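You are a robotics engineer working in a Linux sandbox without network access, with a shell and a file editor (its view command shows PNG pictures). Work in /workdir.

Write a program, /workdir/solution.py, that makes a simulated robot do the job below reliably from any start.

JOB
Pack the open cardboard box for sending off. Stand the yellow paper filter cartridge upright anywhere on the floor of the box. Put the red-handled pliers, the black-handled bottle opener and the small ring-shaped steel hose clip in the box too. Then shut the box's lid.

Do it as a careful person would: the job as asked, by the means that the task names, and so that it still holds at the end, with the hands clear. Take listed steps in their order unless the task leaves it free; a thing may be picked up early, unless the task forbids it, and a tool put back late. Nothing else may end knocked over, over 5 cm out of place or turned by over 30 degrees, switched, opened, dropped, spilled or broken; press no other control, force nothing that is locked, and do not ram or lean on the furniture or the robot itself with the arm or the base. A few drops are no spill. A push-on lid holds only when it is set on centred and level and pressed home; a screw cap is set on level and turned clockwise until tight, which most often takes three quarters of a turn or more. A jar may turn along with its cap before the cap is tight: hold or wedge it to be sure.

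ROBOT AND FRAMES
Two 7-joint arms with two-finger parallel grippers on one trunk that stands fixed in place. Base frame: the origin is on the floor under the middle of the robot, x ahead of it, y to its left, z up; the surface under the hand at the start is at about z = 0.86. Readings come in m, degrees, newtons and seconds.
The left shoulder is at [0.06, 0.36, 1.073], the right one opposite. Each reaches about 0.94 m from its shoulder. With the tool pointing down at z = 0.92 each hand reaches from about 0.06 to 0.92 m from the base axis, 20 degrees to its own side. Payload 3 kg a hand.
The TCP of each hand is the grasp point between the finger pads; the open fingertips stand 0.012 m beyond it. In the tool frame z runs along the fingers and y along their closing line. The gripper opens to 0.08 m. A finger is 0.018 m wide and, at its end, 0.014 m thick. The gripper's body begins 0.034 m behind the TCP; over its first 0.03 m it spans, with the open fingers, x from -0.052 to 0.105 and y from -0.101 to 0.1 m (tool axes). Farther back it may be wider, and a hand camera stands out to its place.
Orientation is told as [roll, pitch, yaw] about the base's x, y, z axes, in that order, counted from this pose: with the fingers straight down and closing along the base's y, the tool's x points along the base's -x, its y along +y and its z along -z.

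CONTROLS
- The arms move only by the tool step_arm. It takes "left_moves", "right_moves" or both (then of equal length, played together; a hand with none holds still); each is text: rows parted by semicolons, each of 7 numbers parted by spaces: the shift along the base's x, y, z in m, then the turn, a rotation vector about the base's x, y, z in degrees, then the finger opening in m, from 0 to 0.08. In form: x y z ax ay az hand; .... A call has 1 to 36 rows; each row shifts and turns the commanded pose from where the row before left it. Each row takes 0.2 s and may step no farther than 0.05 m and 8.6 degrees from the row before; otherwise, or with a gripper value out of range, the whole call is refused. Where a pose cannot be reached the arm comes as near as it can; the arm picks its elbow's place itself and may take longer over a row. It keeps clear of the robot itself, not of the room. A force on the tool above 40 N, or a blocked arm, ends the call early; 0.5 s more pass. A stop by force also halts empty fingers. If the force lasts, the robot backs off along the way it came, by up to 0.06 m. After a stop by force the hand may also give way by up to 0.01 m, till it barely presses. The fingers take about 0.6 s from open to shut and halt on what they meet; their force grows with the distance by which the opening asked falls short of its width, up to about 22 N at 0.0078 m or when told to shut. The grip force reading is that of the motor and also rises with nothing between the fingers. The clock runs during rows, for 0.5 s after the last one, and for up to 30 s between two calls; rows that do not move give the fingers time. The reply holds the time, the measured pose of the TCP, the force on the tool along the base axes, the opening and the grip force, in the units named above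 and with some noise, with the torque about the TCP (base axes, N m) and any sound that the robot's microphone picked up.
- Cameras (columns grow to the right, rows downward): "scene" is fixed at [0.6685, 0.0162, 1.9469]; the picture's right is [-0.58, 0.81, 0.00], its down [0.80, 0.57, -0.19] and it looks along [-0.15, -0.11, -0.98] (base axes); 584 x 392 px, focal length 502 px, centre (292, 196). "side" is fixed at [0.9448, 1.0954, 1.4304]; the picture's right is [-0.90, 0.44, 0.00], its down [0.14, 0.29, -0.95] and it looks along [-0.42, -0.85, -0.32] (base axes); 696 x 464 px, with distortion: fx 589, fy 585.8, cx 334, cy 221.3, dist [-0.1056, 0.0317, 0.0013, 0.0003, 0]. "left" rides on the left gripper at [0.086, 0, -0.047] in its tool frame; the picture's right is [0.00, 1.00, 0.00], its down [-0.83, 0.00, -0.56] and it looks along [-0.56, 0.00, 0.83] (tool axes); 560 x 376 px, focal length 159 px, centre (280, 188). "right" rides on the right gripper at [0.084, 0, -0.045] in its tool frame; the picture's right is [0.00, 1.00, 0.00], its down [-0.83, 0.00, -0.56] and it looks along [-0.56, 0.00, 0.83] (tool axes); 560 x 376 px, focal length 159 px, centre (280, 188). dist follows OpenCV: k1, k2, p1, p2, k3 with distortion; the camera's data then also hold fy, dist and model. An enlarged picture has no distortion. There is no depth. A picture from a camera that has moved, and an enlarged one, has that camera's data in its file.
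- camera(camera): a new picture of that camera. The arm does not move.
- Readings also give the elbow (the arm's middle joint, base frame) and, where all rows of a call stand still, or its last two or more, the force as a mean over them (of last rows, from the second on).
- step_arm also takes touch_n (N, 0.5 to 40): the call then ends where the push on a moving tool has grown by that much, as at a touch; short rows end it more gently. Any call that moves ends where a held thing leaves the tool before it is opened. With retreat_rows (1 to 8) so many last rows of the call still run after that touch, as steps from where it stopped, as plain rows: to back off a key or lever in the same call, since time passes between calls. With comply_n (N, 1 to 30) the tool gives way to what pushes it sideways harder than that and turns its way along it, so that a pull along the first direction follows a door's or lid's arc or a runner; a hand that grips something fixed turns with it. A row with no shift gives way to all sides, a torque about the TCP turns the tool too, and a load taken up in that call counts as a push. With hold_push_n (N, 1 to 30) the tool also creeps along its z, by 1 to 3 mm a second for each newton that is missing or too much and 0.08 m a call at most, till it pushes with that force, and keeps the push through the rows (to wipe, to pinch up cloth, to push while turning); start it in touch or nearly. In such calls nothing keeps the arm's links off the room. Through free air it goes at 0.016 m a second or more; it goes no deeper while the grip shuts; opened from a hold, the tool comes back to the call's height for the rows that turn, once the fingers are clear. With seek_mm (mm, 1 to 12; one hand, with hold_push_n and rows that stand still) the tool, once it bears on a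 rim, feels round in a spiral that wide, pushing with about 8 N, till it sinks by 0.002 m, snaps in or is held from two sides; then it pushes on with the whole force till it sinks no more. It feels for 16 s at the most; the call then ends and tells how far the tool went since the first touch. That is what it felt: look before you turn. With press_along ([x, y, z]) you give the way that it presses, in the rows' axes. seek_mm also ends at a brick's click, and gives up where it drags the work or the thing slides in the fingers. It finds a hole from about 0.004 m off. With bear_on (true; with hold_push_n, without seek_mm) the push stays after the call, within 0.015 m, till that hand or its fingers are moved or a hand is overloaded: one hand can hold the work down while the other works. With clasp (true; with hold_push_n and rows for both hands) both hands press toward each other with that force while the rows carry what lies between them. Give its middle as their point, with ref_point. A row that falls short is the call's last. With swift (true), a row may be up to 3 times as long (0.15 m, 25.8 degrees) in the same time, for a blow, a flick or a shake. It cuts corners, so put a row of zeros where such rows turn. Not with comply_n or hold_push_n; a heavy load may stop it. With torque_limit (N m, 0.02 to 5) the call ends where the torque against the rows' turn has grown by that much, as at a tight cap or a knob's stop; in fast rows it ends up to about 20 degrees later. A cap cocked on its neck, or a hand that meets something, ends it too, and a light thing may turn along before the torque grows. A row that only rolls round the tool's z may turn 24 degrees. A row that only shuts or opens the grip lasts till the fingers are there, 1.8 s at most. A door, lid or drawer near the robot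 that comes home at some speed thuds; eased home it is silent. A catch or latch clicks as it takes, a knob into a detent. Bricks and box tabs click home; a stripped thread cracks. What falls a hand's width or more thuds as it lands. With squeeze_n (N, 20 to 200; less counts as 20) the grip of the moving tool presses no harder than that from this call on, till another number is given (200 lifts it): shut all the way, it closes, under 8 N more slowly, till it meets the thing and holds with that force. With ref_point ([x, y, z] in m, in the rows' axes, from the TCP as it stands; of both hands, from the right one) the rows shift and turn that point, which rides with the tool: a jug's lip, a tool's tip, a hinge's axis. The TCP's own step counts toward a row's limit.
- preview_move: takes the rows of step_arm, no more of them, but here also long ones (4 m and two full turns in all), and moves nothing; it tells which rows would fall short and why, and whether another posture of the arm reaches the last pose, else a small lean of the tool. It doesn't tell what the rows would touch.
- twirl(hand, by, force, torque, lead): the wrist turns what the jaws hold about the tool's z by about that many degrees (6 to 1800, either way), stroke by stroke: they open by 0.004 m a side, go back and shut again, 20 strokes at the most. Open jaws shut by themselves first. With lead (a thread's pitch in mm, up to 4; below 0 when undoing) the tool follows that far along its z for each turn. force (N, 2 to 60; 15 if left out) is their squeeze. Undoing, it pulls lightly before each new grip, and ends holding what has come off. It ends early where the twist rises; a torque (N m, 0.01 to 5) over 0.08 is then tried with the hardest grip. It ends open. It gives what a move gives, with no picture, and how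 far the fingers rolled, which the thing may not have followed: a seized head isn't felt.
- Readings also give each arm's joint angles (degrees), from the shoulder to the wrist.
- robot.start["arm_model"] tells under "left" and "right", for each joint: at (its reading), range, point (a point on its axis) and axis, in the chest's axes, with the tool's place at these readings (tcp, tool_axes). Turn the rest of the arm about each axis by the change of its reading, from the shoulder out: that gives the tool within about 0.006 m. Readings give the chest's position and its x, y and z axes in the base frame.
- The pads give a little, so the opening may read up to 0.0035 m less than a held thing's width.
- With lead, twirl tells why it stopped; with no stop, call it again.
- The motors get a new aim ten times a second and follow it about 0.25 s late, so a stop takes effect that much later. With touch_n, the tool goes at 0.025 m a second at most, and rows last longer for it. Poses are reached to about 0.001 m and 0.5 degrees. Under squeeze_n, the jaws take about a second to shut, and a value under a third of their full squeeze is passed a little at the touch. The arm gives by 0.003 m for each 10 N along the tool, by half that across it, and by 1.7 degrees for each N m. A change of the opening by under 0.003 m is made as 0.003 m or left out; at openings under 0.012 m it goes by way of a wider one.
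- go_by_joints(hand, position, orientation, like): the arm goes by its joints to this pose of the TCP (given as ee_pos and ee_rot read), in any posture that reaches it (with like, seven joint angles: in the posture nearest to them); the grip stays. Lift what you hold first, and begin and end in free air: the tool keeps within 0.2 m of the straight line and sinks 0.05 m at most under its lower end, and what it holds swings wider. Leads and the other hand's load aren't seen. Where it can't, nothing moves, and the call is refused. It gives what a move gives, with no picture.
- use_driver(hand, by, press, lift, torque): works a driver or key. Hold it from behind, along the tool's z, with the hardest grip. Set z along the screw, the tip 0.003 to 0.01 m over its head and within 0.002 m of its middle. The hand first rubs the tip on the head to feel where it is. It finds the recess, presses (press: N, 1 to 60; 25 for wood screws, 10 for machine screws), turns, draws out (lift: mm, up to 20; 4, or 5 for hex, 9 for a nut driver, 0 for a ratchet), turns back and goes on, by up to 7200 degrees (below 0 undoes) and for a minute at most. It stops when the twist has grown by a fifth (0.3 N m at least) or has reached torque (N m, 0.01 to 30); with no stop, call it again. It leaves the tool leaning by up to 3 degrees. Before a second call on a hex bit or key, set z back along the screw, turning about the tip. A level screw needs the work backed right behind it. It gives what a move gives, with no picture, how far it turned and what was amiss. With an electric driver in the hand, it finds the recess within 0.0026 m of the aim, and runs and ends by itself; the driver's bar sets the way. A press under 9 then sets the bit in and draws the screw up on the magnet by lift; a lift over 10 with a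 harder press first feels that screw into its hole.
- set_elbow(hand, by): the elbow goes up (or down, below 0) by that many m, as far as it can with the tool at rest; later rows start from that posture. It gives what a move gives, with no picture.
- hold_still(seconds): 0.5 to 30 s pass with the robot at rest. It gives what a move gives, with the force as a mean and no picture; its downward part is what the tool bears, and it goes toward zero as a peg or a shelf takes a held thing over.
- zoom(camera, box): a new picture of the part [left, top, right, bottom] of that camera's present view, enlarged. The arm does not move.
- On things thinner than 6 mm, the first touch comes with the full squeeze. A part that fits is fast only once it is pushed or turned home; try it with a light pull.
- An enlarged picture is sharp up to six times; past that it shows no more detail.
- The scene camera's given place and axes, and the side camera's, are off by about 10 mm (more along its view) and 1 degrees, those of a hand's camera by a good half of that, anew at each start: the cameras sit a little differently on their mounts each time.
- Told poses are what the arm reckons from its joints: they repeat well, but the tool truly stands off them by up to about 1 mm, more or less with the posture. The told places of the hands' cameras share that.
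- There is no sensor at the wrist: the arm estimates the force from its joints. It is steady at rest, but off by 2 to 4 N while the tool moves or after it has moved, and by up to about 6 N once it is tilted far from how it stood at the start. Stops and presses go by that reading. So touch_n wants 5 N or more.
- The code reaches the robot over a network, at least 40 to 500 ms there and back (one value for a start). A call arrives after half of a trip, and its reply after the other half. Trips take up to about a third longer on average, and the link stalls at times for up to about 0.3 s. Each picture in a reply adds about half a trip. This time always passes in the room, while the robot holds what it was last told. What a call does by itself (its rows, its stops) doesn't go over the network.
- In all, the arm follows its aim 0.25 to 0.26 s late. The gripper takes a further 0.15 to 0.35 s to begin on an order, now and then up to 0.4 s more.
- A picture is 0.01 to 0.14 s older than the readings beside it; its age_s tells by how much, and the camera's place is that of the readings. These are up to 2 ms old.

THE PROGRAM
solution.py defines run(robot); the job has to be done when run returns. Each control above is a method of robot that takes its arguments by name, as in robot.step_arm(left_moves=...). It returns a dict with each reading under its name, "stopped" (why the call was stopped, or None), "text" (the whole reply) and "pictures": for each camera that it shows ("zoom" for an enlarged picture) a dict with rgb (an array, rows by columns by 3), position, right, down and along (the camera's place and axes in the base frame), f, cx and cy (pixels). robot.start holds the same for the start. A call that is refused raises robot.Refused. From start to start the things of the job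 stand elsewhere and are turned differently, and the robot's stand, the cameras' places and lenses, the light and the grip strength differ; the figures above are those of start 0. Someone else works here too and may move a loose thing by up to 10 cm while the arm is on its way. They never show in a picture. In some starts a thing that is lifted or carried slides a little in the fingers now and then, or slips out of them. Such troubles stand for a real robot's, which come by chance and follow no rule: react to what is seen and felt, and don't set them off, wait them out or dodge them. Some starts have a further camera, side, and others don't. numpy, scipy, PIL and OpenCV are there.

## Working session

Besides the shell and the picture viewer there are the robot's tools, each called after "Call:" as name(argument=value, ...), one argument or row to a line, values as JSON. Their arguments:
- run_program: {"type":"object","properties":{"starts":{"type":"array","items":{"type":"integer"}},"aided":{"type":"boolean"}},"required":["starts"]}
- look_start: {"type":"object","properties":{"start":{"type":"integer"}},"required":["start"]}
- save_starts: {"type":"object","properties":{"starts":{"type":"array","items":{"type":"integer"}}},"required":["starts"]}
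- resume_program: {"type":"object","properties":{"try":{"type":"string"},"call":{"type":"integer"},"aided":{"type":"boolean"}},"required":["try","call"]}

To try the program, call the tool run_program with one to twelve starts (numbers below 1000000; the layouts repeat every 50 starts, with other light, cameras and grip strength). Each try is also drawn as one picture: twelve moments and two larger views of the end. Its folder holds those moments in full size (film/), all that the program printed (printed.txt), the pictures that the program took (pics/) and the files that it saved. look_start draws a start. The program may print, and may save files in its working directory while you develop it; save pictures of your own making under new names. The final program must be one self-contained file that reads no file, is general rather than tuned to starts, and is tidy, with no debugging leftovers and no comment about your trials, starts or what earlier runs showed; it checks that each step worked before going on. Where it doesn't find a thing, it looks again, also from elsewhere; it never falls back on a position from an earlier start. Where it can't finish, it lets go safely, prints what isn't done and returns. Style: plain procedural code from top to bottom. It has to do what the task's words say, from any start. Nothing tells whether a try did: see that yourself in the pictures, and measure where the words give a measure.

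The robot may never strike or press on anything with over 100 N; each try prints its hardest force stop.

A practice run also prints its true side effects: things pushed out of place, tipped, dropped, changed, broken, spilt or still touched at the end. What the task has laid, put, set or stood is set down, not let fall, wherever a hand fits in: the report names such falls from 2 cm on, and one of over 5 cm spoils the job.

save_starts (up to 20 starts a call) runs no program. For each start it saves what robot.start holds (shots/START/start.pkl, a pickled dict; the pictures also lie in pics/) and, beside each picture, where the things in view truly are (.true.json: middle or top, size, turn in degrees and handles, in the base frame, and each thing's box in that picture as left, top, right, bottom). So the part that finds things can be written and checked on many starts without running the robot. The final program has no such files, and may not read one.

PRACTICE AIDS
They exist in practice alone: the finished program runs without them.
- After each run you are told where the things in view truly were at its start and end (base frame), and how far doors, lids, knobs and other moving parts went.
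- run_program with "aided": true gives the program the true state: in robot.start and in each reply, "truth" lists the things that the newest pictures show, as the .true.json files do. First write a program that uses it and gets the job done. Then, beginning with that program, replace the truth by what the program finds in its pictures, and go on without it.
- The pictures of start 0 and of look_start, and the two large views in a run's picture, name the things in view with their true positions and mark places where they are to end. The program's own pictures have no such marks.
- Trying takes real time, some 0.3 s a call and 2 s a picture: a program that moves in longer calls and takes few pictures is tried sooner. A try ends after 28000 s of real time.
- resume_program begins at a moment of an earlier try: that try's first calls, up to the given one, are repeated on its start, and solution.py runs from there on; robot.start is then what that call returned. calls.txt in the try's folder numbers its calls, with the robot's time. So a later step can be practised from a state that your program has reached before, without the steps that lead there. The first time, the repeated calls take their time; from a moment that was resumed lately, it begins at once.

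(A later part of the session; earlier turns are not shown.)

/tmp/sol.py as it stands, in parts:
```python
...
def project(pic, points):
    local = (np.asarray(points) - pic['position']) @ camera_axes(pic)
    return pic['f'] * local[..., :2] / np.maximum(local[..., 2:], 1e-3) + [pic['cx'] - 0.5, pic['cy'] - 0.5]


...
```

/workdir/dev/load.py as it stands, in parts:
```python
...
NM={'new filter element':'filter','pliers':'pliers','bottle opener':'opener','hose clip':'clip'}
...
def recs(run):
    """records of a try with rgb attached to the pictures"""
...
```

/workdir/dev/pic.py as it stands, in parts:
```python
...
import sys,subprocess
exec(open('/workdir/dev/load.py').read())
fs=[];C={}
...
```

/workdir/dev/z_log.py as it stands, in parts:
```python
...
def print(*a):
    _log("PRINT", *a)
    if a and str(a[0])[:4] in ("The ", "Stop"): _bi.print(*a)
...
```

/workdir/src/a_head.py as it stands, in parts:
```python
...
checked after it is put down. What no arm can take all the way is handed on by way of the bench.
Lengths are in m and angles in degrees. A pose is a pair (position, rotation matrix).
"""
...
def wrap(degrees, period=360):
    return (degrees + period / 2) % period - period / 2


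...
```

View /workdir/dev/m.png

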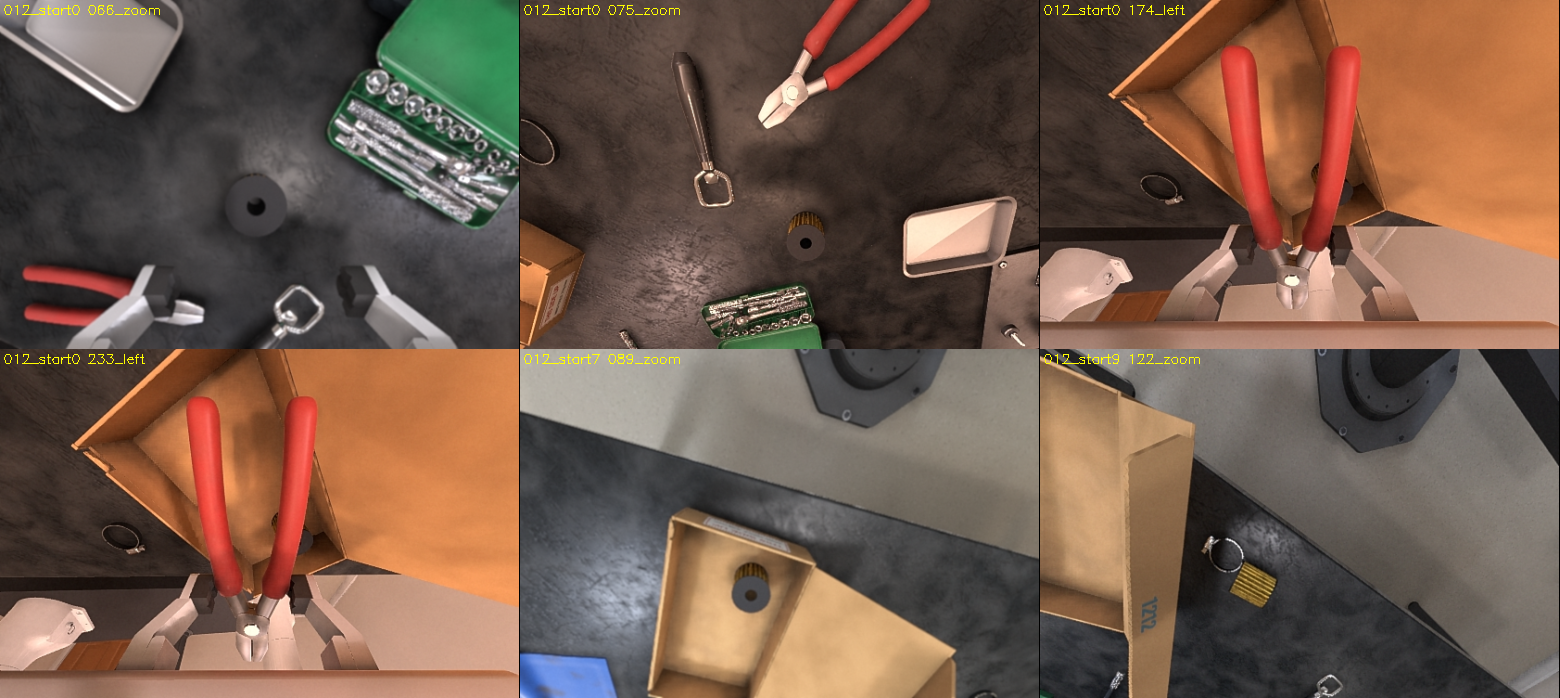

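```bash
cd /workdir && cut -c1-112 runs/012_start9/log.txt | sed 's/true lid.*//' | grep -v "refine_box\|STOPPED" | sed -n '12,52p' | awk '!s[substr($0,index($0,"]"))]++' ; python3 - <<'E'
exec(open('/workdir/dev/load.py').read())
out=[]
for run in ('012_start9','012_start1','012_start6'):
    D=recs(run)
    for r in [r for r in D['rec'] if r['fn']=='in_box' and r['out']['name']=='filter'][:1]+[r for r in D['rec'] if r['fn']=='look' and r['held'] and r['held']['name']=='filter'][-1:]:
        pic=D['fill'](r['args'][1] if r['fn']=='in_box' else r['out']); t=r['truth']['filter']; c=np.array(t['centre']); u=project(pic,c); s=.05*pic['f']/((c-pic['position'])@pic['along'])
        M=np.array([[130/s,0,130-u[0]*130/s],[0,130/s,130-u[1]*130/s]]); im=cv2.warpAffine(pic['rgb'],M,(260,260),flags=cv2.INTER_CUBIC)[...,::-1].copy()
        cv2.putText(im,'%s t%s'%(run[4:],t['tilt']),(3,14),0,.5,(0,255,255)); out.append(im)
cv2.imwrite('/workdir/dev/m.png',np.hstack(out))
E
```

```text
[77 116s]   held filter off [-5  0  1] yaw -0 tilt 0 op 0.0439 z 0.911
[79 118s]   held filter off [-5  1  0] yaw -0 tilt 0 op 0.0439 z 0.899
[82 122s] release  lid 130.1 flap 59.0 front 0.0
[87 135s] on_bench none
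[90 139s] on_bench filter 0.75 err [-0.4  1.4] -0 tilt 0
[92 143s] approach filter right direct True cost 0.4 lean 25 open 0.078
[99 154s] heard: thud
[99 154s]   held filter off [ -61  -21 -232] yaw 0 tilt 90 op 0.0 z 1.140
[99 154s] PRINT the filter slipped out of the fingers
[102 157s] on_bench filter 0.97 L err [-2.4  0.1] -0 tilt 90
[112 170s] on_bench filter 0.97 L err [-1.7  0.4] -0 tilt 90
[114 172s] approach filter right direct False cost 4.4 lean 52 open 0.078
[138 214s] on_bench filter 0.59 err [ 0.5 -0.9] -0 tilt 180
[138 214s] PRINT what seemed to be the filter is something else
[141 216s] on_bench filter 0.65 err [ 1.  -1.2] -0 tilt 180
[151 240s] on_bench filter 0.59 err [ 1.  -0.3] -0 tilt 180
[154 242s] on_bench filter 0.65 err [ 0.5 -1. ] -0 tilt 180
[164 268s] on_bench filter 0.58 err [ 1.1 -1.6] -0 tilt 180
[167 270s] on_bench filter 0.68 err [0.7 0.3] -0 tilt 180
[177 295s] on_bench filter 0.64 err [0.7 0.6] -0 tilt 180
[180 296s] on_bench filter 0.63 err [1.2 0.4] -0 tilt 180
[190 323s] on_bench filter 0.64 err [ 0.7 -0.7] -0 tilt 180
[193 325s] on_bench filter 0.57 err [ 0.3 -0.6] -0 tilt 180
[203 350s] on_bench filter 0.59 err [1.8 0.7] -0 tilt 180
[206 352s] on_bench filter 0.61 err [ 0.  -1.7] -0 tilt 180
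[221 387s] in_box filter 0.00 err [ 176.6 -185.4] -0 tilt 180
[244 406s] on_bench filter 0.90 err [-0.9 -0.8] -0 tilt 180
```

View /workdir/dev/m.png

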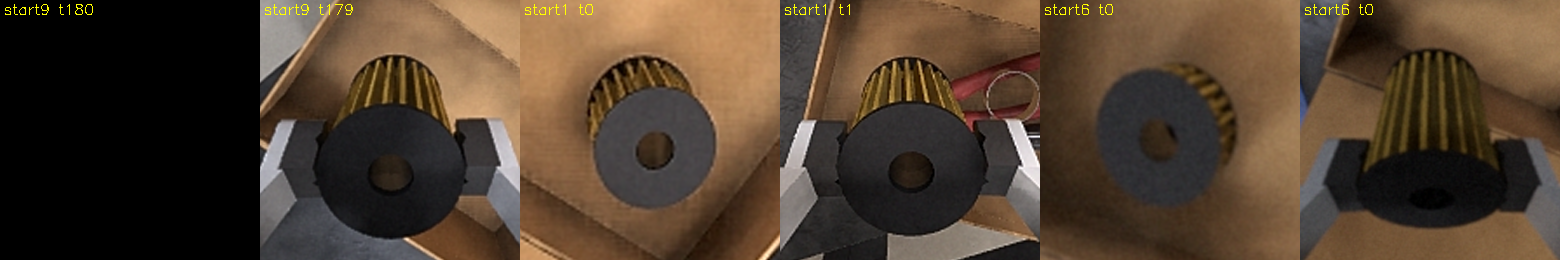

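```bash
cd /workdir && cat > dev/moves.py <<'E'
# when things were moved by someone: distance of the hands before and after
exec(open('/workdir/dev/load.py').read())
for run in sys.argv[1:]:
    D=pickle.load(open(f'/workdir/runs/{run}/rec.pkl','rb')); last={}; held=set()
    for c,r in D['track']:
        for t in r.get('truth') or []:
            n=NM.get(t['name'],t['name'] if t['name']=='cardboard box' and 'centre' in t else None)
            if not n: continue
            p=np.array(t['centre']); d=min(np.linalg.norm(p-r[h+'_ee_pos']) for h in ('left','right')); grip=any(r[h+'_grasp_force']>10 for h in ('left','right'))
            if n in last and np.linalg.norm(p-last[n][0])>.012 and (not last[n][3] and not grip or n=='cardboard box') and abs(p[2]-last[n][0][2])<.004:
                d2=min(np.linalg.norm(last[n][0]-r[h+'_ee_pos']) for h in ('left','right'))
                print(run,n,'calls',last[n][2],c,'t %.0f'%r['time_s'],'by %.0f mm %.0f deg'%(np.linalg.norm(p-last[n][0])*1e3,wrap(t['yaw']-last[n][4])),'dist %.2f -> %.2f'%(last[n][1],d2))
            last[n]=(p,d,c,grip,t['yaw'])
E
python3 dev/moves.py $(cd runs; ls -d 012_* 010_*); show(){ cut -c1-$4 runs/$1/log.txt | sed 's/true lid.*//' | grep -v "refine_box" | awk -v a=$2 -v b=$3 '{n=substr($1,2)+0} n>=a&&n<=b'; }; echo; show 012_start8 75 135 100; echo; show 012_start1 190 225 130; echo; show 012_start9 335 389 100 | head -12; grep -h PREVIEW runs/012_*/log.txt | cut -d']' -f2 | cut -c1-200 | sed 's/row [0-9, ]*(/(/' | sort | uniq -c | sort -rn | head -5
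```

```text
010_start2 opener calls 112 119 t 208 by 46 mm -23 deg dist 0.41 -> 0.08
012_start0 filter calls 68 70 t 113 by 75 mm 1 deg dist 0.09 -> 0.04
012_start3 opener calls 145 152 t 262 by 25 mm 2 deg dist 0.46 -> 0.08
012_start3 opener calls 152 155 t 269 by 25 mm 1 deg dist 0.08 -> 0.46
012_start5 filter calls 57 59 t 103 by 70 mm 0 deg dist 0.09 -> 0.02
012_start8 pliers calls 98 100 t 194 by 55 mm -23 deg dist 0.08 -> 0.02

[81 160s] release f[63 26 25]/128/t0 lid 130.2 flap 59.0 front -0.0
[84 163s] in_box filter 0.99 err [-0.4  2. ] 0 tilt 0
[96 187s] on_bench pliers 0.92 err [-1.3 -3. ] 0 tilt 1
[98 190s] approach pliers left direct False cost 2.7 lean 0 open 0.080
[100 194s] STOPPED stopped in row 8 (left hand): the force on the tool changed by as much as was ask
[100 194s] PRINT the fingers met something on their way to the pliers
[112 216s] on_bench pliers 0.37 err [-32.  -79.6] 178 tilt 1
[115 224s] on_bench pliers 0.44 err [-10.5  17.7] -22 tilt 1
[120 233s] in_box pliers 0.00 err [-168.4 -702.7] -41 tilt 1

[190 251s] in_box clip 0.56 err [ 1.  -1.4] 10 tilt 1
[193 260s] in_box filter 1.00 err [ 0.3 -0.5] 0 tilt 0
[195 262s] approach filter right direct True cost 1.5 lean 25 open 0.060
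[212 281s] release f[-63  23  25]/57/t0 p[ 5 -5  8]/-149/t1 o[ 38 -28  14]/-159/t19 c[28 14 20]/-90/t1 lid 130.8 flap 59.0 front -
[215 288s] in_box pliers 0.78 err [-0.3 -0.3] 0 tilt 1
[215 288s] in_box opener 0.70 err [ 1.1 -1. ] -3 tilt 19
[215 288s] in_box clip 0.57 err [ 1.  -1.5] 7 tilt 1
[215 288s] in_box filter 1.00 err [ 0.1 -0.7] 0 tilt 0

[337 552s] on_bench opener 0.74 err [-2.2 -2.4] -4 tilt 0
[339 554s] approach opener left direct False cost 3.0 lean 0 open 0.055
[355 576s] release f[-63  23  25]/2/t180 p[ 1 -6  8]/-146/t1 lid 131.1 flap 59.0 front 0.0
[360 590s] on_bench opener 0.79 err [-1.8 -0.3] -1 tilt 0
[362 593s] approach opener right direct True cost 1.5 lean 0 open 0.055
[369 606s]   held opener off [-12   0   0] yaw 1 tilt 5 op 0.0177 z 0.995
[372 608s]   held opener off [-12   0  -1] yaw 0 tilt 5 op 0.0177 z 0.965
[374 612s] STOPPED stopped in row 6 (right hand): the force on the tool changed by as much as was as
[374 612s]   held opener off [-12   1  -4] yaw -1 tilt 21 op 0.0177 z 0.914
[374 612s] PRINT the opener met something on its way down
[376 614s]   held opener off [-13   0  -3] yaw -1 tilt 19 op 0.0177 z 0.966
[378 620s]   held opener off [-13   0  -4] yaw 1 tilt 19 op 0.0173 z 0.947
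      1  PREVIEW left hand would fall short: (row 26: the arm would meet the other arm; short by 0.029 m and 4.0 degrees; no clear posture reaches the last pose from here; it does with the tool turned 
      1  PREVIEW left hand would fall short: (row 26: the arm would meet the other arm; short by 0.01 m and 1.0 degrees; no clear posture reaches the last pose from here; it does with the tool turned b
      1  PREVIEW left hand would fall short: (row 25: the arm would meet the other arm; short by 0.029 m and 4.0 degrees; no clear posture reaches the last pose from here; it does with the tool tur
      1  PREVIEW left hand would fall short: (row 25: the arm would meet the other arm; short by 0.02 m and 2.0 degrees; no clear posture reaches the last pose from here; it does with the tool turn
      1  PREVIEW left hand would fall short: (row 24: the arm would meet the other arm; short by 0.02 m and 2.0 degrees; no clear posture reaches the last pose from here; it does with the tool 
```

```bash
cd /workdir && wc -l src/*.py dev/*.py && cat src/a_head.py src/b_pictures.py
```

```text
   102 src/a_head.py
   119 src/b_pictures.py
   301 src/c_finding.py
   170 src/d_room.py
   193 src/e_plans.py
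   175 src/f_moves.py
   164 src/g_survey.py
   240 src/h_job.py
     9 dev/common.py
    26 dev/e1.py
    20 dev/e2.py
    33 dev/e3.py
    32 dev/e4.py
    40 dev/e5.py
    38 dev/e6.py
    22 dev/e7.py
     8 dev/edit.py
    39 dev/lib0.py
    31 dev/load.py
    16 dev/mont.py
    13 dev/moves.py
    12 dev/pic.py
    21 dev/t2.py
    27 dev/t3.py
     8 dev/t4.py
    13 dev/t5.py
    12 dev/t_cal.py
    25 dev/t_det.py
    46 dev/t_layout.py
    24 dev/t_layout2.py
    20 dev/t_pl.py
    36 dev/t_plan.py
    34 dev/v1.py
    17 dev/v2.py
    14 dev/v3.py
    20 dev/v4.py
    11 dev/v5.py
    18 dev/v6.py
    15 dev/v7.py
    12 dev/v8.py
    99 dev/z_log.py
  2275 total
"""Pack a filter cartridge, pliers, a bottle opener and a hose clip into a box and shut its lid.

The hand cameras are calibrated on the bench top, then the box and the things are found by
fitting their shapes to pictures. Each thing is looked at again just before it is gripped and
checked after it is put down. What no arm can take all the way is handed on by way of the bench.
Lengths are in m and angles in degrees. A pose is a pair (position, rotation matrix).
"""
import contextlib
import itertools

import cv2
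import numpy as np
from scipy.optimize import least_squares, minimize
from scipy.spatial.transform import Rotation

X, Y, Z = np.eye(3)
BENCH = 0.86

# The box, in its own frame: x along the hinge, y toward the hinge, z as in the base frame.
BOX_X, BOX_BACK, BOX_FRONT = 0.118, 0.0715, -0.074
INNER_X, INNER_Y, INNER_FRONT = 0.115, 0.0685, -0.07
FLOOR, FRONT_RIM, RIM = BENCH + 0.002, BENCH + 0.058, BENCH + 0.062
HINGE = np.array([0, 0.0714, BENCH + 0.064])
LID, FLAP, CARD = 0.1385, 0.036, 0.003
LID_X, FLAP_ROOT_X, FLAP_EDGE_X = 0.1145, 0.108, 0.096
FLAP_TUCKED = 100.0

FILTER_RADIUS, FILTER_HEIGHT = 0.022, 0.05
CLIP_RADIUS = 0.0205


class Failed(Exception):
    """A step that did not work."""


# ---------------------------------------------------------------- geometry

def turn(axis, degrees):
    return Rotation.from_rotvec(np.asarray(axis, float) * np.radians(degrees)).as_matrix()


def heading(degrees):
    return np.array([np.cos(np.radians(degrees)), np.sin(np.radians(degrees)), 0.0])


def bearing(vector):
    return np.degrees(np.arctan2(vector[1], vector[0]))


def wrap(degrees, period=360):
    return (degrees + period / 2) % period - period / 2


def lattice(*axes):
    """All points of a grid, one to a row."""
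    return np.stack(np.meshgrid(*axes, indexing='ij'), -1).reshape(-1, len(axes))


def spaced(start, end, step):
    return np.linspace(start, end, int(np.ceil(np.linalg.norm(np.subtract(end, start)) / step)) + 1)


def compose(outer, inner):
    return outer[0] + outer[1] @ inner[0], outer[1] @ inner[1]


def inverse(pose):
    return -pose[1].T @ pose[0], pose[1].T


def shifted(pose, shift):
    return pose[0] + shift, pose[1]


def placed(pose, points):
    return np.asarray(points) @ pose[1].T + pose[0]


def box_frame(box):
    return np.array([box['x'], box['y'], 0]), turn(Z, box['yaw'])


def from_box(box, points):
    return placed(box_frame(box), points)


def to_box(box, points):
    return placed(inverse(box_frame(box)), points)


def card_direction(degrees):
    """The way, in the box's frame, that a card points which is raised so far from lying shut."""
    return np.array([0, -np.cos(np.radians(degrees)), np.sin(np.radians(degrees))])


def lid_edge(lid):
    return HINGE + LID * card_direction(lid)


def flap_edge(lid, flap):
    return lid_edge(lid) + FLAP * card_direction(lid - flap)


# ---------------------------------------------------------------- pictures

def camera_axes(pic):
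    return np.stack([pic['right'], pic['down'], pic['along']], 1)


def remount(pic, error):
    """The picture with its camera's place corrected by a mounting error (shift, rotation vector)."""
    axes = camera_axes(pic)
    right, down, along = (axes @ Rotation.from_rotvec(error[3:]).as_matrix()).T
    return dict(pic, position=pic['position'] + axes @ error[:3], right=right, down=down, along=along)


def project(pic, points):
    local = (np.asarray(points) - pic['position']) @ camera_axes(pic)
    return pic['f'] * local[..., :2] / np.maximum(local[..., 2:], 1e-3) + [pic['cx'] - 0.5, pic['cy'] - 0.5]


def onto_level(pic, pixels, z):
    """Where the rays through these pixels meet the level z."""
    flat = (np.asarray(pixels, float) - [pic['cx'] - 0.5, pic['cy'] - 0.5]) / pic['f']
    rays = flat @ camera_axes(pic)[:, :2].T + pic['along']
    return pic['position'] + rays * (z - pic['position'][2]) / np.minimum(rays[..., 2:], -1e-3)


def plan_view(pic, image, area, z, cell):
    """An image of the picture redrawn from above on the level z, and where it is valid.

    The area is (x0, x1, y0, y1); rows run along x and columns along y.
    """
    xs, ys = np.arange(area[0], area[1], cell), np.arange(area[2], area[3], cell)
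    pixels = project(pic, lattice(xs, ys, [z])).reshape(len(xs), len(ys), 2).astype(np.float32)
    height, width = image.shape[:2]
    valid = ((pixels >= 1) & (pixels <= [width - 2, height - 2])).all(-1)
    shrink = cell * pic['f'] / (pic['position'][2] - z)
    if shrink > 1.3:
        image = cv2.GaussianBlur(image, (0, 0), 0.35 * shrink)
    return cv2.remap(image, pixels, None, cv2.INTER_LINEAR, borderMode=cv2.BORDER_REPLICATE), valid


def log_light(pic):
    return np.log(pic['rgb'].astype(np.float32).mean(-1) + 12)


def blur(image, sigma):
    return cv2.GaussianBlur(np.asarray(image, np.float32), (0, 0), sigma)


def disc(radius):
    size = 2 * int(round(radius)) + 1
    return cv2.getStructuringElement(cv2.MORPH_ELLIPSE, (size, size))


def peak_offset(before, at, after):
    return 0.5 * (before - after) / min(before - 2 * at + after, -1e-9)


# ---------------------------------------------------------------- camera calibration

def bench_texture(pic, area, cell):
    """The fine pattern of the bench top from above, and where bare bench is seen."""
    light, valid = plan_view(pic, log_light(pic), area, BENCH, cell)
    rgb, _ = plan_view(pic, pic['rgb'].astype(np.float32), area, BENCH, cell)
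    slant = np.linalg.norm(lattice(np.arange(area[0], area[1], cell), np.arange(area[2], area[3], cell))
                           - pic['position'][:2], axis=1).reshape(valid.shape) / (pic['position'][2] - BENCH)
    valid &= slant < 1.1
    rgb = blur(rgb, 1)
    pattern = blur(light, 0.8) - blur(light, 5)
    odd = (np.ptp(rgb, axis=-1) > 0.3 * rgb.max(-1) + 5) | (np.abs(pattern) > 0.3) | ~valid
    return np.clip(pattern, -0.15, 0.15), cv2.dilate(odd.astype(np.uint8), disc(3)) == 0


def joined_texture(pics, area, cell):
    pattern, bare = 0, np.False_
    for pic in pics:
        part, seen = bench_texture(pic, area, cell)
        pattern, bare = np.where(seen | ~bare, part, pattern), bare | seen
    return pattern.astype(np.float32), bare


def bench_matches(first, second, area, reach):
    """Pairs of pixels that show the same spots of the bench in two views.

    A view is a list of pictures from one place; the pixels are those of its first picture.
    """
    cell, half = 0.0015, 16
    a, bare_a = joined_texture(first, area, cell)
    b, bare_b = joined_texture(second, area, cell)
    wide = half + int(reach / cell)
    pairs = []
    for i, j in lattice(np.arange(wide, a.shape[0] - wide, half), np.arange(wide, a.shape[1] - wide, half)):
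        patch = np.s_[i - half:i + half + 1, j - half:j + half + 1]
        if not (bare_a[patch].all() and bare_b[patch].all()):
            continue
        fit = cv2.matchTemplate(b[i - wide:i + wide + 1, j - wide:j + wide + 1], a[patch], cv2.TM_CCOEFF_NORMED)
        m, n = np.unravel_index(fit.argmax(), fit.shape)
        if fit[m, n] > 0.45 and 0 < min(m, n) and max(m, n) < len(fit) - 1:
            shift = np.array([m + peak_offset(*fit[m - 1:m + 2, n]), n + peak_offset(*fit[m, n - 1:n + 2])])
            spot = np.array([area[0] + i * cell, area[2] + j * cell, BENCH])
            pairs.append([project(first[0], spot), project(second[0], spot + np.append(shift - wide + half, 0) * cell)])
    return np.array(pairs).reshape(-1, 2, 2)


def mounting_error(views, area):
    """The camera's mounting error that makes the bench agree between views, and the count that agree."""
    error = np.zeros(6)
    for reach, scales in ((0.027, (0.01, 0.004, 0.002)), (0.006, (0.0006,))):
        links = [(a[0], b[0], bench_matches(*([remount(pic, error) for pic in view] for view in (a, b)), area, reach))
                 for a, b in itertools.combinations(views, 2)]

        def gaps(trial):
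            return np.concatenate([onto_level(remount(a, trial), pairs[:, 0], BENCH)
                                   - onto_level(remount(b, trial), pairs[:, 1], BENCH) for a, b, pairs in links])[:, :2]

        for scale in scales:
            error = least_squares(lambda trial: np.append(gaps(trial), trial * np.repeat([0.03, 0.02], 3)), error,
                                  loss='cauchy', f_scale=scale, x_scale=0.01).x
    return error, int((np.linalg.norm(gaps(error), axis=1) < 0.0012).sum())
```

```bash
cd /workdir && cat src/c_finding.py
```

```text
# ---------------------------------------------------------------- finding the things

def channels(rgb):
    return np.moveaxis(blur(rgb, 0.8), -1, 0)


def redness(rgb):
    red, green, blue = channels(rgb)
    return np.clip(((red - 2 * green + np.minimum(blue, green)) / (red + 15) - 0.15) / 0.25, 0, 1)


def yellowness(rgb):
    red, green, blue = channels(rgb)
    return np.clip(((green - blue) / (red + 10) - 0.27) / 0.06, 0, 1) * (red > green)


def brownness(rgb):
    red, green, blue = channels(rgb)
    chroma = np.clip(((red - blue) / (red + green + blue + 20) - 0.09) / 0.08, 0, 1)
    return chroma * np.clip((red - blue) / 50, 0, 1) * (1 - redness(rgb))


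def gleam(rgb, width, contrast):
    """Bright lines no wider than so many cells: bare steel."""
    light = np.log(blur(rgb[..., 1:].mean(-1), 0.5) + 12)
    return np.clip(cv2.morphologyEx(light, cv2.MORPH_TOPHAT, disc(width / 2)) / contrast, 0, 1)


def not_cardboard(rgb):
    red, green, blue = channels(rgb)
    chroma = (red - blue) / (red + green + blue + 60)
    usual = cv2.medianBlur(np.clip(chroma * 500, 0, 255).astype(np.uint8), 61) / 500
    return np.clip((0.9 - chroma / np.maximum(usual, 0.15)) / 0.4, 0, 1).astype(np.float32)


def stroke_distance(points, strokes):
    """Distance from points to strokes (x, y, radius, ...) that are mirrored about the x axis."""
    points = np.stack([points[:, 0], np.abs(points[:, 1])], 1)
    nearest = np.full(len(points), np.inf)
    for stroke in strokes:
        for a, b in itertools.pairwise(np.array(stroke)):
            along = np.clip((points - a[:2]) @ (b - a)[:2] / np.sum((b - a)[:2] ** 2), 0, 1)
            spot = a + along[:, None] * (b - a)
            nearest = np.minimum(nearest, np.linalg.norm(points - spot[:, :2], axis=1) - spot[:, 2])
    return nearest


def stencil(strokes, gap, band, blank=()):
    """Weighted points: the strokes count for a match and a band around them counts against it."""
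    points = lattice(np.arange(-0.11, 0.11, 0.0008), np.arange(-0.0448, 0.045, 0.0008))
    distance = stroke_distance(points, strokes)
    on = distance < 0
    off = (distance > gap) & (distance < gap + band) & (stroke_distance(points, blank) > gap)
    return points[on | off], (on / on.sum() - off / off.sum())[on | off]


PLIERS_HANDLES = [[(-0.08, 0.0208, 0.0065), (-0.05, 0.0213, 0.007), (-0.03, 0.0205, 0.007),
                   (-0.01, 0.0175, 0.0075), (0.009, 0.0148, 0.008)]]
PLIERS_HEAD = [[(0.016, 0.0135, 0.005), (0.037, 0.006, 0.005)], [(0.045, 0, 0.012), (0.07, 0, 0.012), (0.084, 0, 0.006)]]
OPENER_HANDLE = [[(-0.062, 0, 0.009), (-0.045, 0, 0.0115), (0.013, 0, 0.0075)]]
OPENER_HEAD = [[(0.023, 0, 0.004), (0.036, 0, 0.004)],
               [(0.03, 0.006, 0.002), (0.038, 0.0165, 0.002), (0.043, 0.0178, 0.002), (0.058, 0.0178, 0.002),
                (0.063, 0.0155, 0.002), (0.0655, 0.01, 0.002), (0.0655, 0, 0.002)]]
CLIP_BAND = [[(*CLIP_RADIUS * heading(a)[:2], 0.0005) for a in range(0, 181, 10)]]
CLIP_SCREW = [[(0.0255, 0, 0.003), (0.0255, 0.005, 0.003)]]
CLIP_SCREW_ROOM = [[(0.025, 0, 0.0045), (0.025, 0.012, 0.0045)]]
OUTLINES = {'filter': [[(-0.0001, 0, FILTER_RADIUS), (0.0001, 0, FILTER_RADIUS)]],
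            'pliers': PLIERS_HANDLES + PLIERS_HEAD,
            'opener': OPENER_HANDLE + OPENER_HEAD,
            'clip': CLIP_BAND + CLIP_SCREW_ROOM}
FILTER_TOP = [[(*0.0155 * heading(a)[:2], 0.0055) for a in range(0, 181, 15)]]
FLAT_HEIGHT = {'filter': FILTER_HEIGHT, 'pliers': 0.0075, 'opener': 0.0095, 'clip': 0.011}
CELL = 0.0008


def flat_cues(name, in_box):
    """What tells a flat thing from its ground: a list of (feature, stencil, share)."""
    if name == 'filter':
        return [(not_cardboard, stencil(FILTER_TOP, 0.002, 0.004, OUTLINES['filter']), 1.0)]
    if name == 'pliers':
        return [(redness, stencil(PLIERS_HANDLES, 0.001, 0.005), 1.0)]
    if name == 'opener' and in_box:
        return [(not_cardboard, stencil(OPENER_HANDLE, 0.002, 0.004, OPENER_HEAD), 0.75),
                (not_cardboard, stencil(OPENER_HEAD, 0.002, 0.004, OPENER_HANDLE), 0.25)]
    if name == 'opener':
        return [(lambda rgb: gleam(rgb, 19, 0.7), stencil(OPENER_HEAD, 0.002, 0.004, OPENER_HANDLE), 1.0)]
    return [(lambda rgb: gleam(rgb, 5, 0.3), stencil(CLIP_BAND, 0.001, 0.002, CLIP_SCREW_ROOM), 0.8),
            (lambda rgb: gleam(rgb, 19, 0.7), stencil(CLIP_SCREW, 0.002, 0.003, CLIP_BAND + CLIP_SCREW_ROOM), 0.2)]


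def feature_map(pics, feature, area, z):
    """A feature of pictures taken from one place, joined into one view from above."""
    joined = 0
    for pic in pics:
        rgb, valid = plan_view(pic, pic['rgb'].astype(np.float32), area, z, CELL)
        joined = np.maximum(joined, feature(rgb) * cv2.erode(valid.astype(np.uint8), disc(2)))
    return joined.astype(np.float32)


def turned(points, degrees):
    return points @ turn(Z, degrees)[:2, :2].T


def find_flat(name, pics, area, ground, taken=()):
    """The best match for a thing lying flat on the ground level within the area, off the taken spots."""
    cues = [(feature_map(pics, feature, area, ground + FLAT_HEIGHT[name]), points, weights * share)
            for feature, (points, weights), share in flat_cues(name, ground > BENCH)]
    origin = np.array([area[0], area[2]])
    thin = 1 if name == 'clip' else 2
    maps = [cv2.blur(image, (thin, thin), anchor=(0, 0))[::thin, ::thin] for image, _, _ in cues]
    spots = origin + lattice(*map(np.arange, maps[0].shape)) * CELL * thin
    free = np.ones(len(spots), bool)
    for x, y, radius in taken:
        free &= np.linalg.norm(spots - [x, y], axis=1) > radius
    best = (-np.inf, None)
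    for yaw in range(0, 360, {'filter': 360, 'clip': 12}.get(name, 5)):
        fit = 0
        for image, (_, points, weights) in zip(maps, cues):
            cells = np.round(turned(points, yaw) / (CELL * thin)).astype(int)
            half = np.abs(cells).max()
            kernel = np.zeros((2 * half + 1, 2 * half + 1), np.float32)
            np.add.at(kernel, tuple((cells + half).T), weights)
            fit = fit + cv2.filter2D(image, -1, kernel, borderType=cv2.BORDER_CONSTANT)
        fit = np.where(free, fit.ravel(), -1)
        if fit.max() > best[0]:
            best = (fit.max(), np.append(spots[fit.argmax()], yaw))

    def misfit(place):
        total = 0
        for image, points, weights in cues:
            cells = ((turned(points, place[2]) + place[:2] - origin) / CELL).astype(np.float32)
            total -= cv2.remap(image, cells[None, :, ::-1].copy(), None, cv2.INTER_LINEAR)[0] @ weights
        return total

    (x, y, yaw), score = polish(misfit, best[1], [0.001, 0.001, 2])
    return {'name': name, 'at': np.array([x, y, ground]), 'yaw': wrap(yaw), 'lying': name != 'filter', 'score': score}


def polish(misfit, start, steps, rounds=150):
    """The nearby minimum of a misfit, and the fit there."""
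    start, steps = np.asarray(start, float), np.asarray(steps, float)
    simplex = np.vstack([np.zeros(len(steps)), np.eye(len(steps))])
    result = minimize(lambda change: misfit(start + change * steps), simplex[0], method='Nelder-Mead',
                      options={'initial_simplex': simplex, 'xatol': 0.03, 'fatol': 1e9, 'maxfev': rounds})
    return start + result.x * steps, -float(result.fun)


def paint(mask, pic, points, value=255):
    """Fill the outline of a convex body, as far as it lies in front of the camera."""
    depth = (points - pic['position']) @ pic['along'] - 0.02
    if depth.min() < 0:
        i, j = np.nonzero((depth[:, None] > 0) & (depth < 0))
        points = np.vstack([points[depth > 0], points[i] + (points[j] - points[i]) * (depth[i] / (depth[i] - depth[j]))[:, None]])
    if len(points):
        cv2.fillConvexPoly(mask, cv2.convexHull(np.round(project(pic, points) * 16).astype(np.int32)), value, cv2.LINE_8, 4)


def shrunk(pic, image, factor):
    """A smaller copy of an image of the picture, with the camera data to match."""
    small = cv2.resize(image, None, fx=factor, fy=factor, interpolation=cv2.INTER_AREA)
    return dict(pic, f=pic['f'] * factor, cx=pic['cx'] * factor, cy=pic['cy'] * factor), small


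def filter_pleats(pic, shape, at, yaw, lying):
    """Where the yellow pleats of a standing or lying filter show in the picture."""
    axis, side = (heading(yaw), Z) if lying else (Z, X)
    middle = at + Z * (FILTER_RADIUS if lying else FILTER_HEIGHT / 2)
    angles = np.linspace(0, 2 * np.pi, 24, endpoint=False)[:, None]
    ring = FILTER_RADIUS * (np.cos(angles) * side + np.sin(angles) * np.cross(axis, side))
    ends = [middle + sign * (FILTER_HEIGHT / 2 - 0.003) * axis for sign in (1, -1)]
    mask = np.zeros(shape, np.uint8)
    paint(mask, pic, np.vstack([end + 0.97 * ring for end in ends]))
    for end in ends:
        if (pic['position'] - end) @ (end - middle) > 0:
            paint(mask, pic, end + ring, 0)
    return mask > 0


def find_filter(pics, area, ground):
    """The filter, standing or lying, whose pleats best explain a patch of yellow within the area."""
    best = {'name': 'filter', 'score': 0.0}
    for pic in pics:
        gap = 0.003 * pic['f'] / (pic['position'][2] - ground)
        yellow = cv2.morphologyEx((yellowness(pic['rgb']) > 0.5).astype(np.uint8), cv2.MORPH_CLOSE, disc(gap))
        count, labels, stats, middles = cv2.connectedComponentsWithStats(yellow)
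        for k in range(1, count):
            spot = onto_level(pic, middles[k], ground + 0.025)
            size = pic['f'] / ((spot - pic['position']) @ pic['along'])
            if not (within(spot, area) and 1.2e-4 < stats[k, cv2.CC_STAT_AREA] / size ** 2 < 5e-3):
                continue
            left, top = np.maximum(middles[k] - 0.09 * size, 0).astype(int)
            patch = (labels == k)[top:top + int(0.18 * size), left:left + int(0.18 * size)].astype(np.float32)
            near, patch = shrunk(dict(pic, cx=pic['cx'] - left, cy=pic['cy'] - top), patch, min(1, 1500 / size))
            away = heading(bearing(spot - pic['position']))
            guesses = [(spot + 0.018 * away, 0, False)] + [(spot, yaw, True) for yaw in range(0, 180, 45)]
            for guess, yaw, lying in guesses:
                def misfit(place):
                    pleats = filter_pleats(near, patch.shape, np.append(place[:2], ground), place[2], lying)
                    shared = patch[pleats].sum()
                    return -shared / (patch.sum() + pleats.sum() - shared)

                (x, y, yaw), score = polish(misfit, [guess[0], guess[1], yaw], [0.005, 0.005, 15])
                if score > best['score']:
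                    best = {'name': 'filter', 'at': np.array([x, y, ground]), 'yaw': yaw * lying, 'lying': lying,
                            'score': score}
    return best


def within(point, area):
    return area[0] < point[0] < area[1] and area[2] < point[1] < area[3]


# ---------------------------------------------------------------- finding the box

def card_slab(root, edge, root_x, edge_x):
    """Corners of a card between two lines that run along the box's x, with its half widths there."""
    normal = np.cross(X, edge - root) / np.linalg.norm(edge - root)
    return np.array([end + a * half * X + b * CARD / 2 * normal
                     for end, half in ((root, root_x), (edge, edge_x)) for a in (-1, 1) for b in (-1, 1)])


def box_outline(pic, shape, box):
    mask = np.zeros(shape, np.uint8)
    edge = lid_edge(box['lid'])
    flap = card_slab(edge, flap_edge(box['lid'], box['flap']), FLAP_ROOT_X, FLAP_EDGE_X)
    body = np.vstack([lattice([-BOX_X, BOX_X], [-BOX_BACK, BOX_BACK], [BENCH, RIM]),
                      lattice([-BOX_X, BOX_X], [BOX_FRONT], [BENCH, FRONT_RIM])])
    for part in (body, card_slab(HINGE, edge, LID_X, LID_X), flap):
        paint(mask, pic, from_box(box, part))
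    return mask


def brown_views(pics, factor, width):
    """Pictures scored so that cardboard counts for and all else against; with a width, near edges only."""
    views = []
    for pic in pics:
        small, brown = shrunk(pic, brownness(pic['rgb']), factor)
        seen = np.ones(brown.shape, np.uint8)
        for part in pic['blind']:
            paint(seen, small, part, 0)
        usual = blur(brown * seen, width) / (blur(seen, width) + 1e-6) if width else 0.4
        views.append((small, ((brown - usual) * seen).astype(np.float32)))
    return views


def fit_box(views, box, steps, rounds=400):
    """The box with the values named in steps changed so that its outline fits the views best."""
    def misfit(values):
        trial = dict(box, **dict(zip(steps, values)))
        trial['lid'], trial['flap'] = max(trial['lid'], 0), np.clip(trial['flap'], 0, FLAP_TUCKED)
        beyond = abs(trial['lid'] - dict(zip(steps, values)).get('lid', trial['lid']))
        return beyond - sum(score[box_outline(pic, score.shape, trial) > 0].sum() for pic, score in views)

    values, score = polish(misfit, [box[key] for key in steps], list(steps.values()), rounds)
    box = dict(box, **dict(zip(steps, values)), score=score)
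    return dict(box, lid=max(box['lid'], 0), flap=np.clip(box['flap'], 0, FLAP_TUCKED))


def box_agreement(pics, box):
    """The share of a band along the box's outline that is cardboard inside and something else outside."""
    agree = []
    for pic, score in brown_views(pics, 0.5, 0):
        outline = box_outline(pic, score.shape, box)
        band = (cv2.morphologyEx(outline, cv2.MORPH_GRADIENT, disc(5)) > 0) & (score != 0)
        agree.append(((outline > 0) == (score > 0))[band])
    return np.concatenate(agree + [np.zeros(5)]).mean()


def find_box(pics, lid, flap):
    """The box, from wide pictures taken at several places and a guess at the angles of its lid and flap."""
    views = brown_views(pics, 0.4, 0)
    pic, score = max(views, key=lambda view: np.sum(view[1] > 0))
    count, _, stats, middles = cv2.connectedComponentsWithStats((score > 0).astype(np.uint8))
    spot = onto_level(pic, middles[1 + stats[1:, cv2.CC_STAT_AREA].argmax() if count > 1 else 0], RIM + 0.02)
    fits = []
    for yaw in range(0, 360, 30):
        x, y, _ = spot - 0.05 * heading(yaw + 90)
        box = {'x': x, 'y': y, 'yaw': yaw, 'lid': lid, 'flap': flap}
        fits.append(fit_box(views, box, {'x': 0.03, 'y': 0.03, 'yaw': 12, 'lid': 8}, 120))
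    return refine_box(pics, max(fits, key=lambda fit: fit['score']), ('lid', 'flap'))


def refine_box(pics, box, hinges=()):
    """The box with its place, and the angles of these hinges, measured anew."""
    steps = {'x': 0.001, 'y': 0.001, 'yaw': 0.5} | {hinge: {'lid': 1, 'flap': 3}[hinge] for hinge in hinges}
    for factor, width, scale in ((0.5, 0, 4), (1, 5, 1.5), (1, 2.5, 0.6)):
        box = fit_box(brown_views(pics, factor, width), box, {key: step * scale for key, step in steps.items()})
    return dict(box, score=box_agreement(pics, box))


# ---------------------------------------------------------------- finding free bench

SHARED_AREA, ROOM_CELL = (0.38, 0.8, -0.26, 0.4), 0.0015


def room_map(pics):
    """For each cell of the area that both arms reach, how far it is from anything but bare bench."""
    bare = joined_texture(pics, SHARED_AREA, ROOM_CELL)[1]
    bare[[0, -1]] = bare[:, [0, -1]] = False
    return cv2.distanceTransform(bare.astype(np.uint8), cv2.DIST_L2, 5) * ROOM_CELL
```

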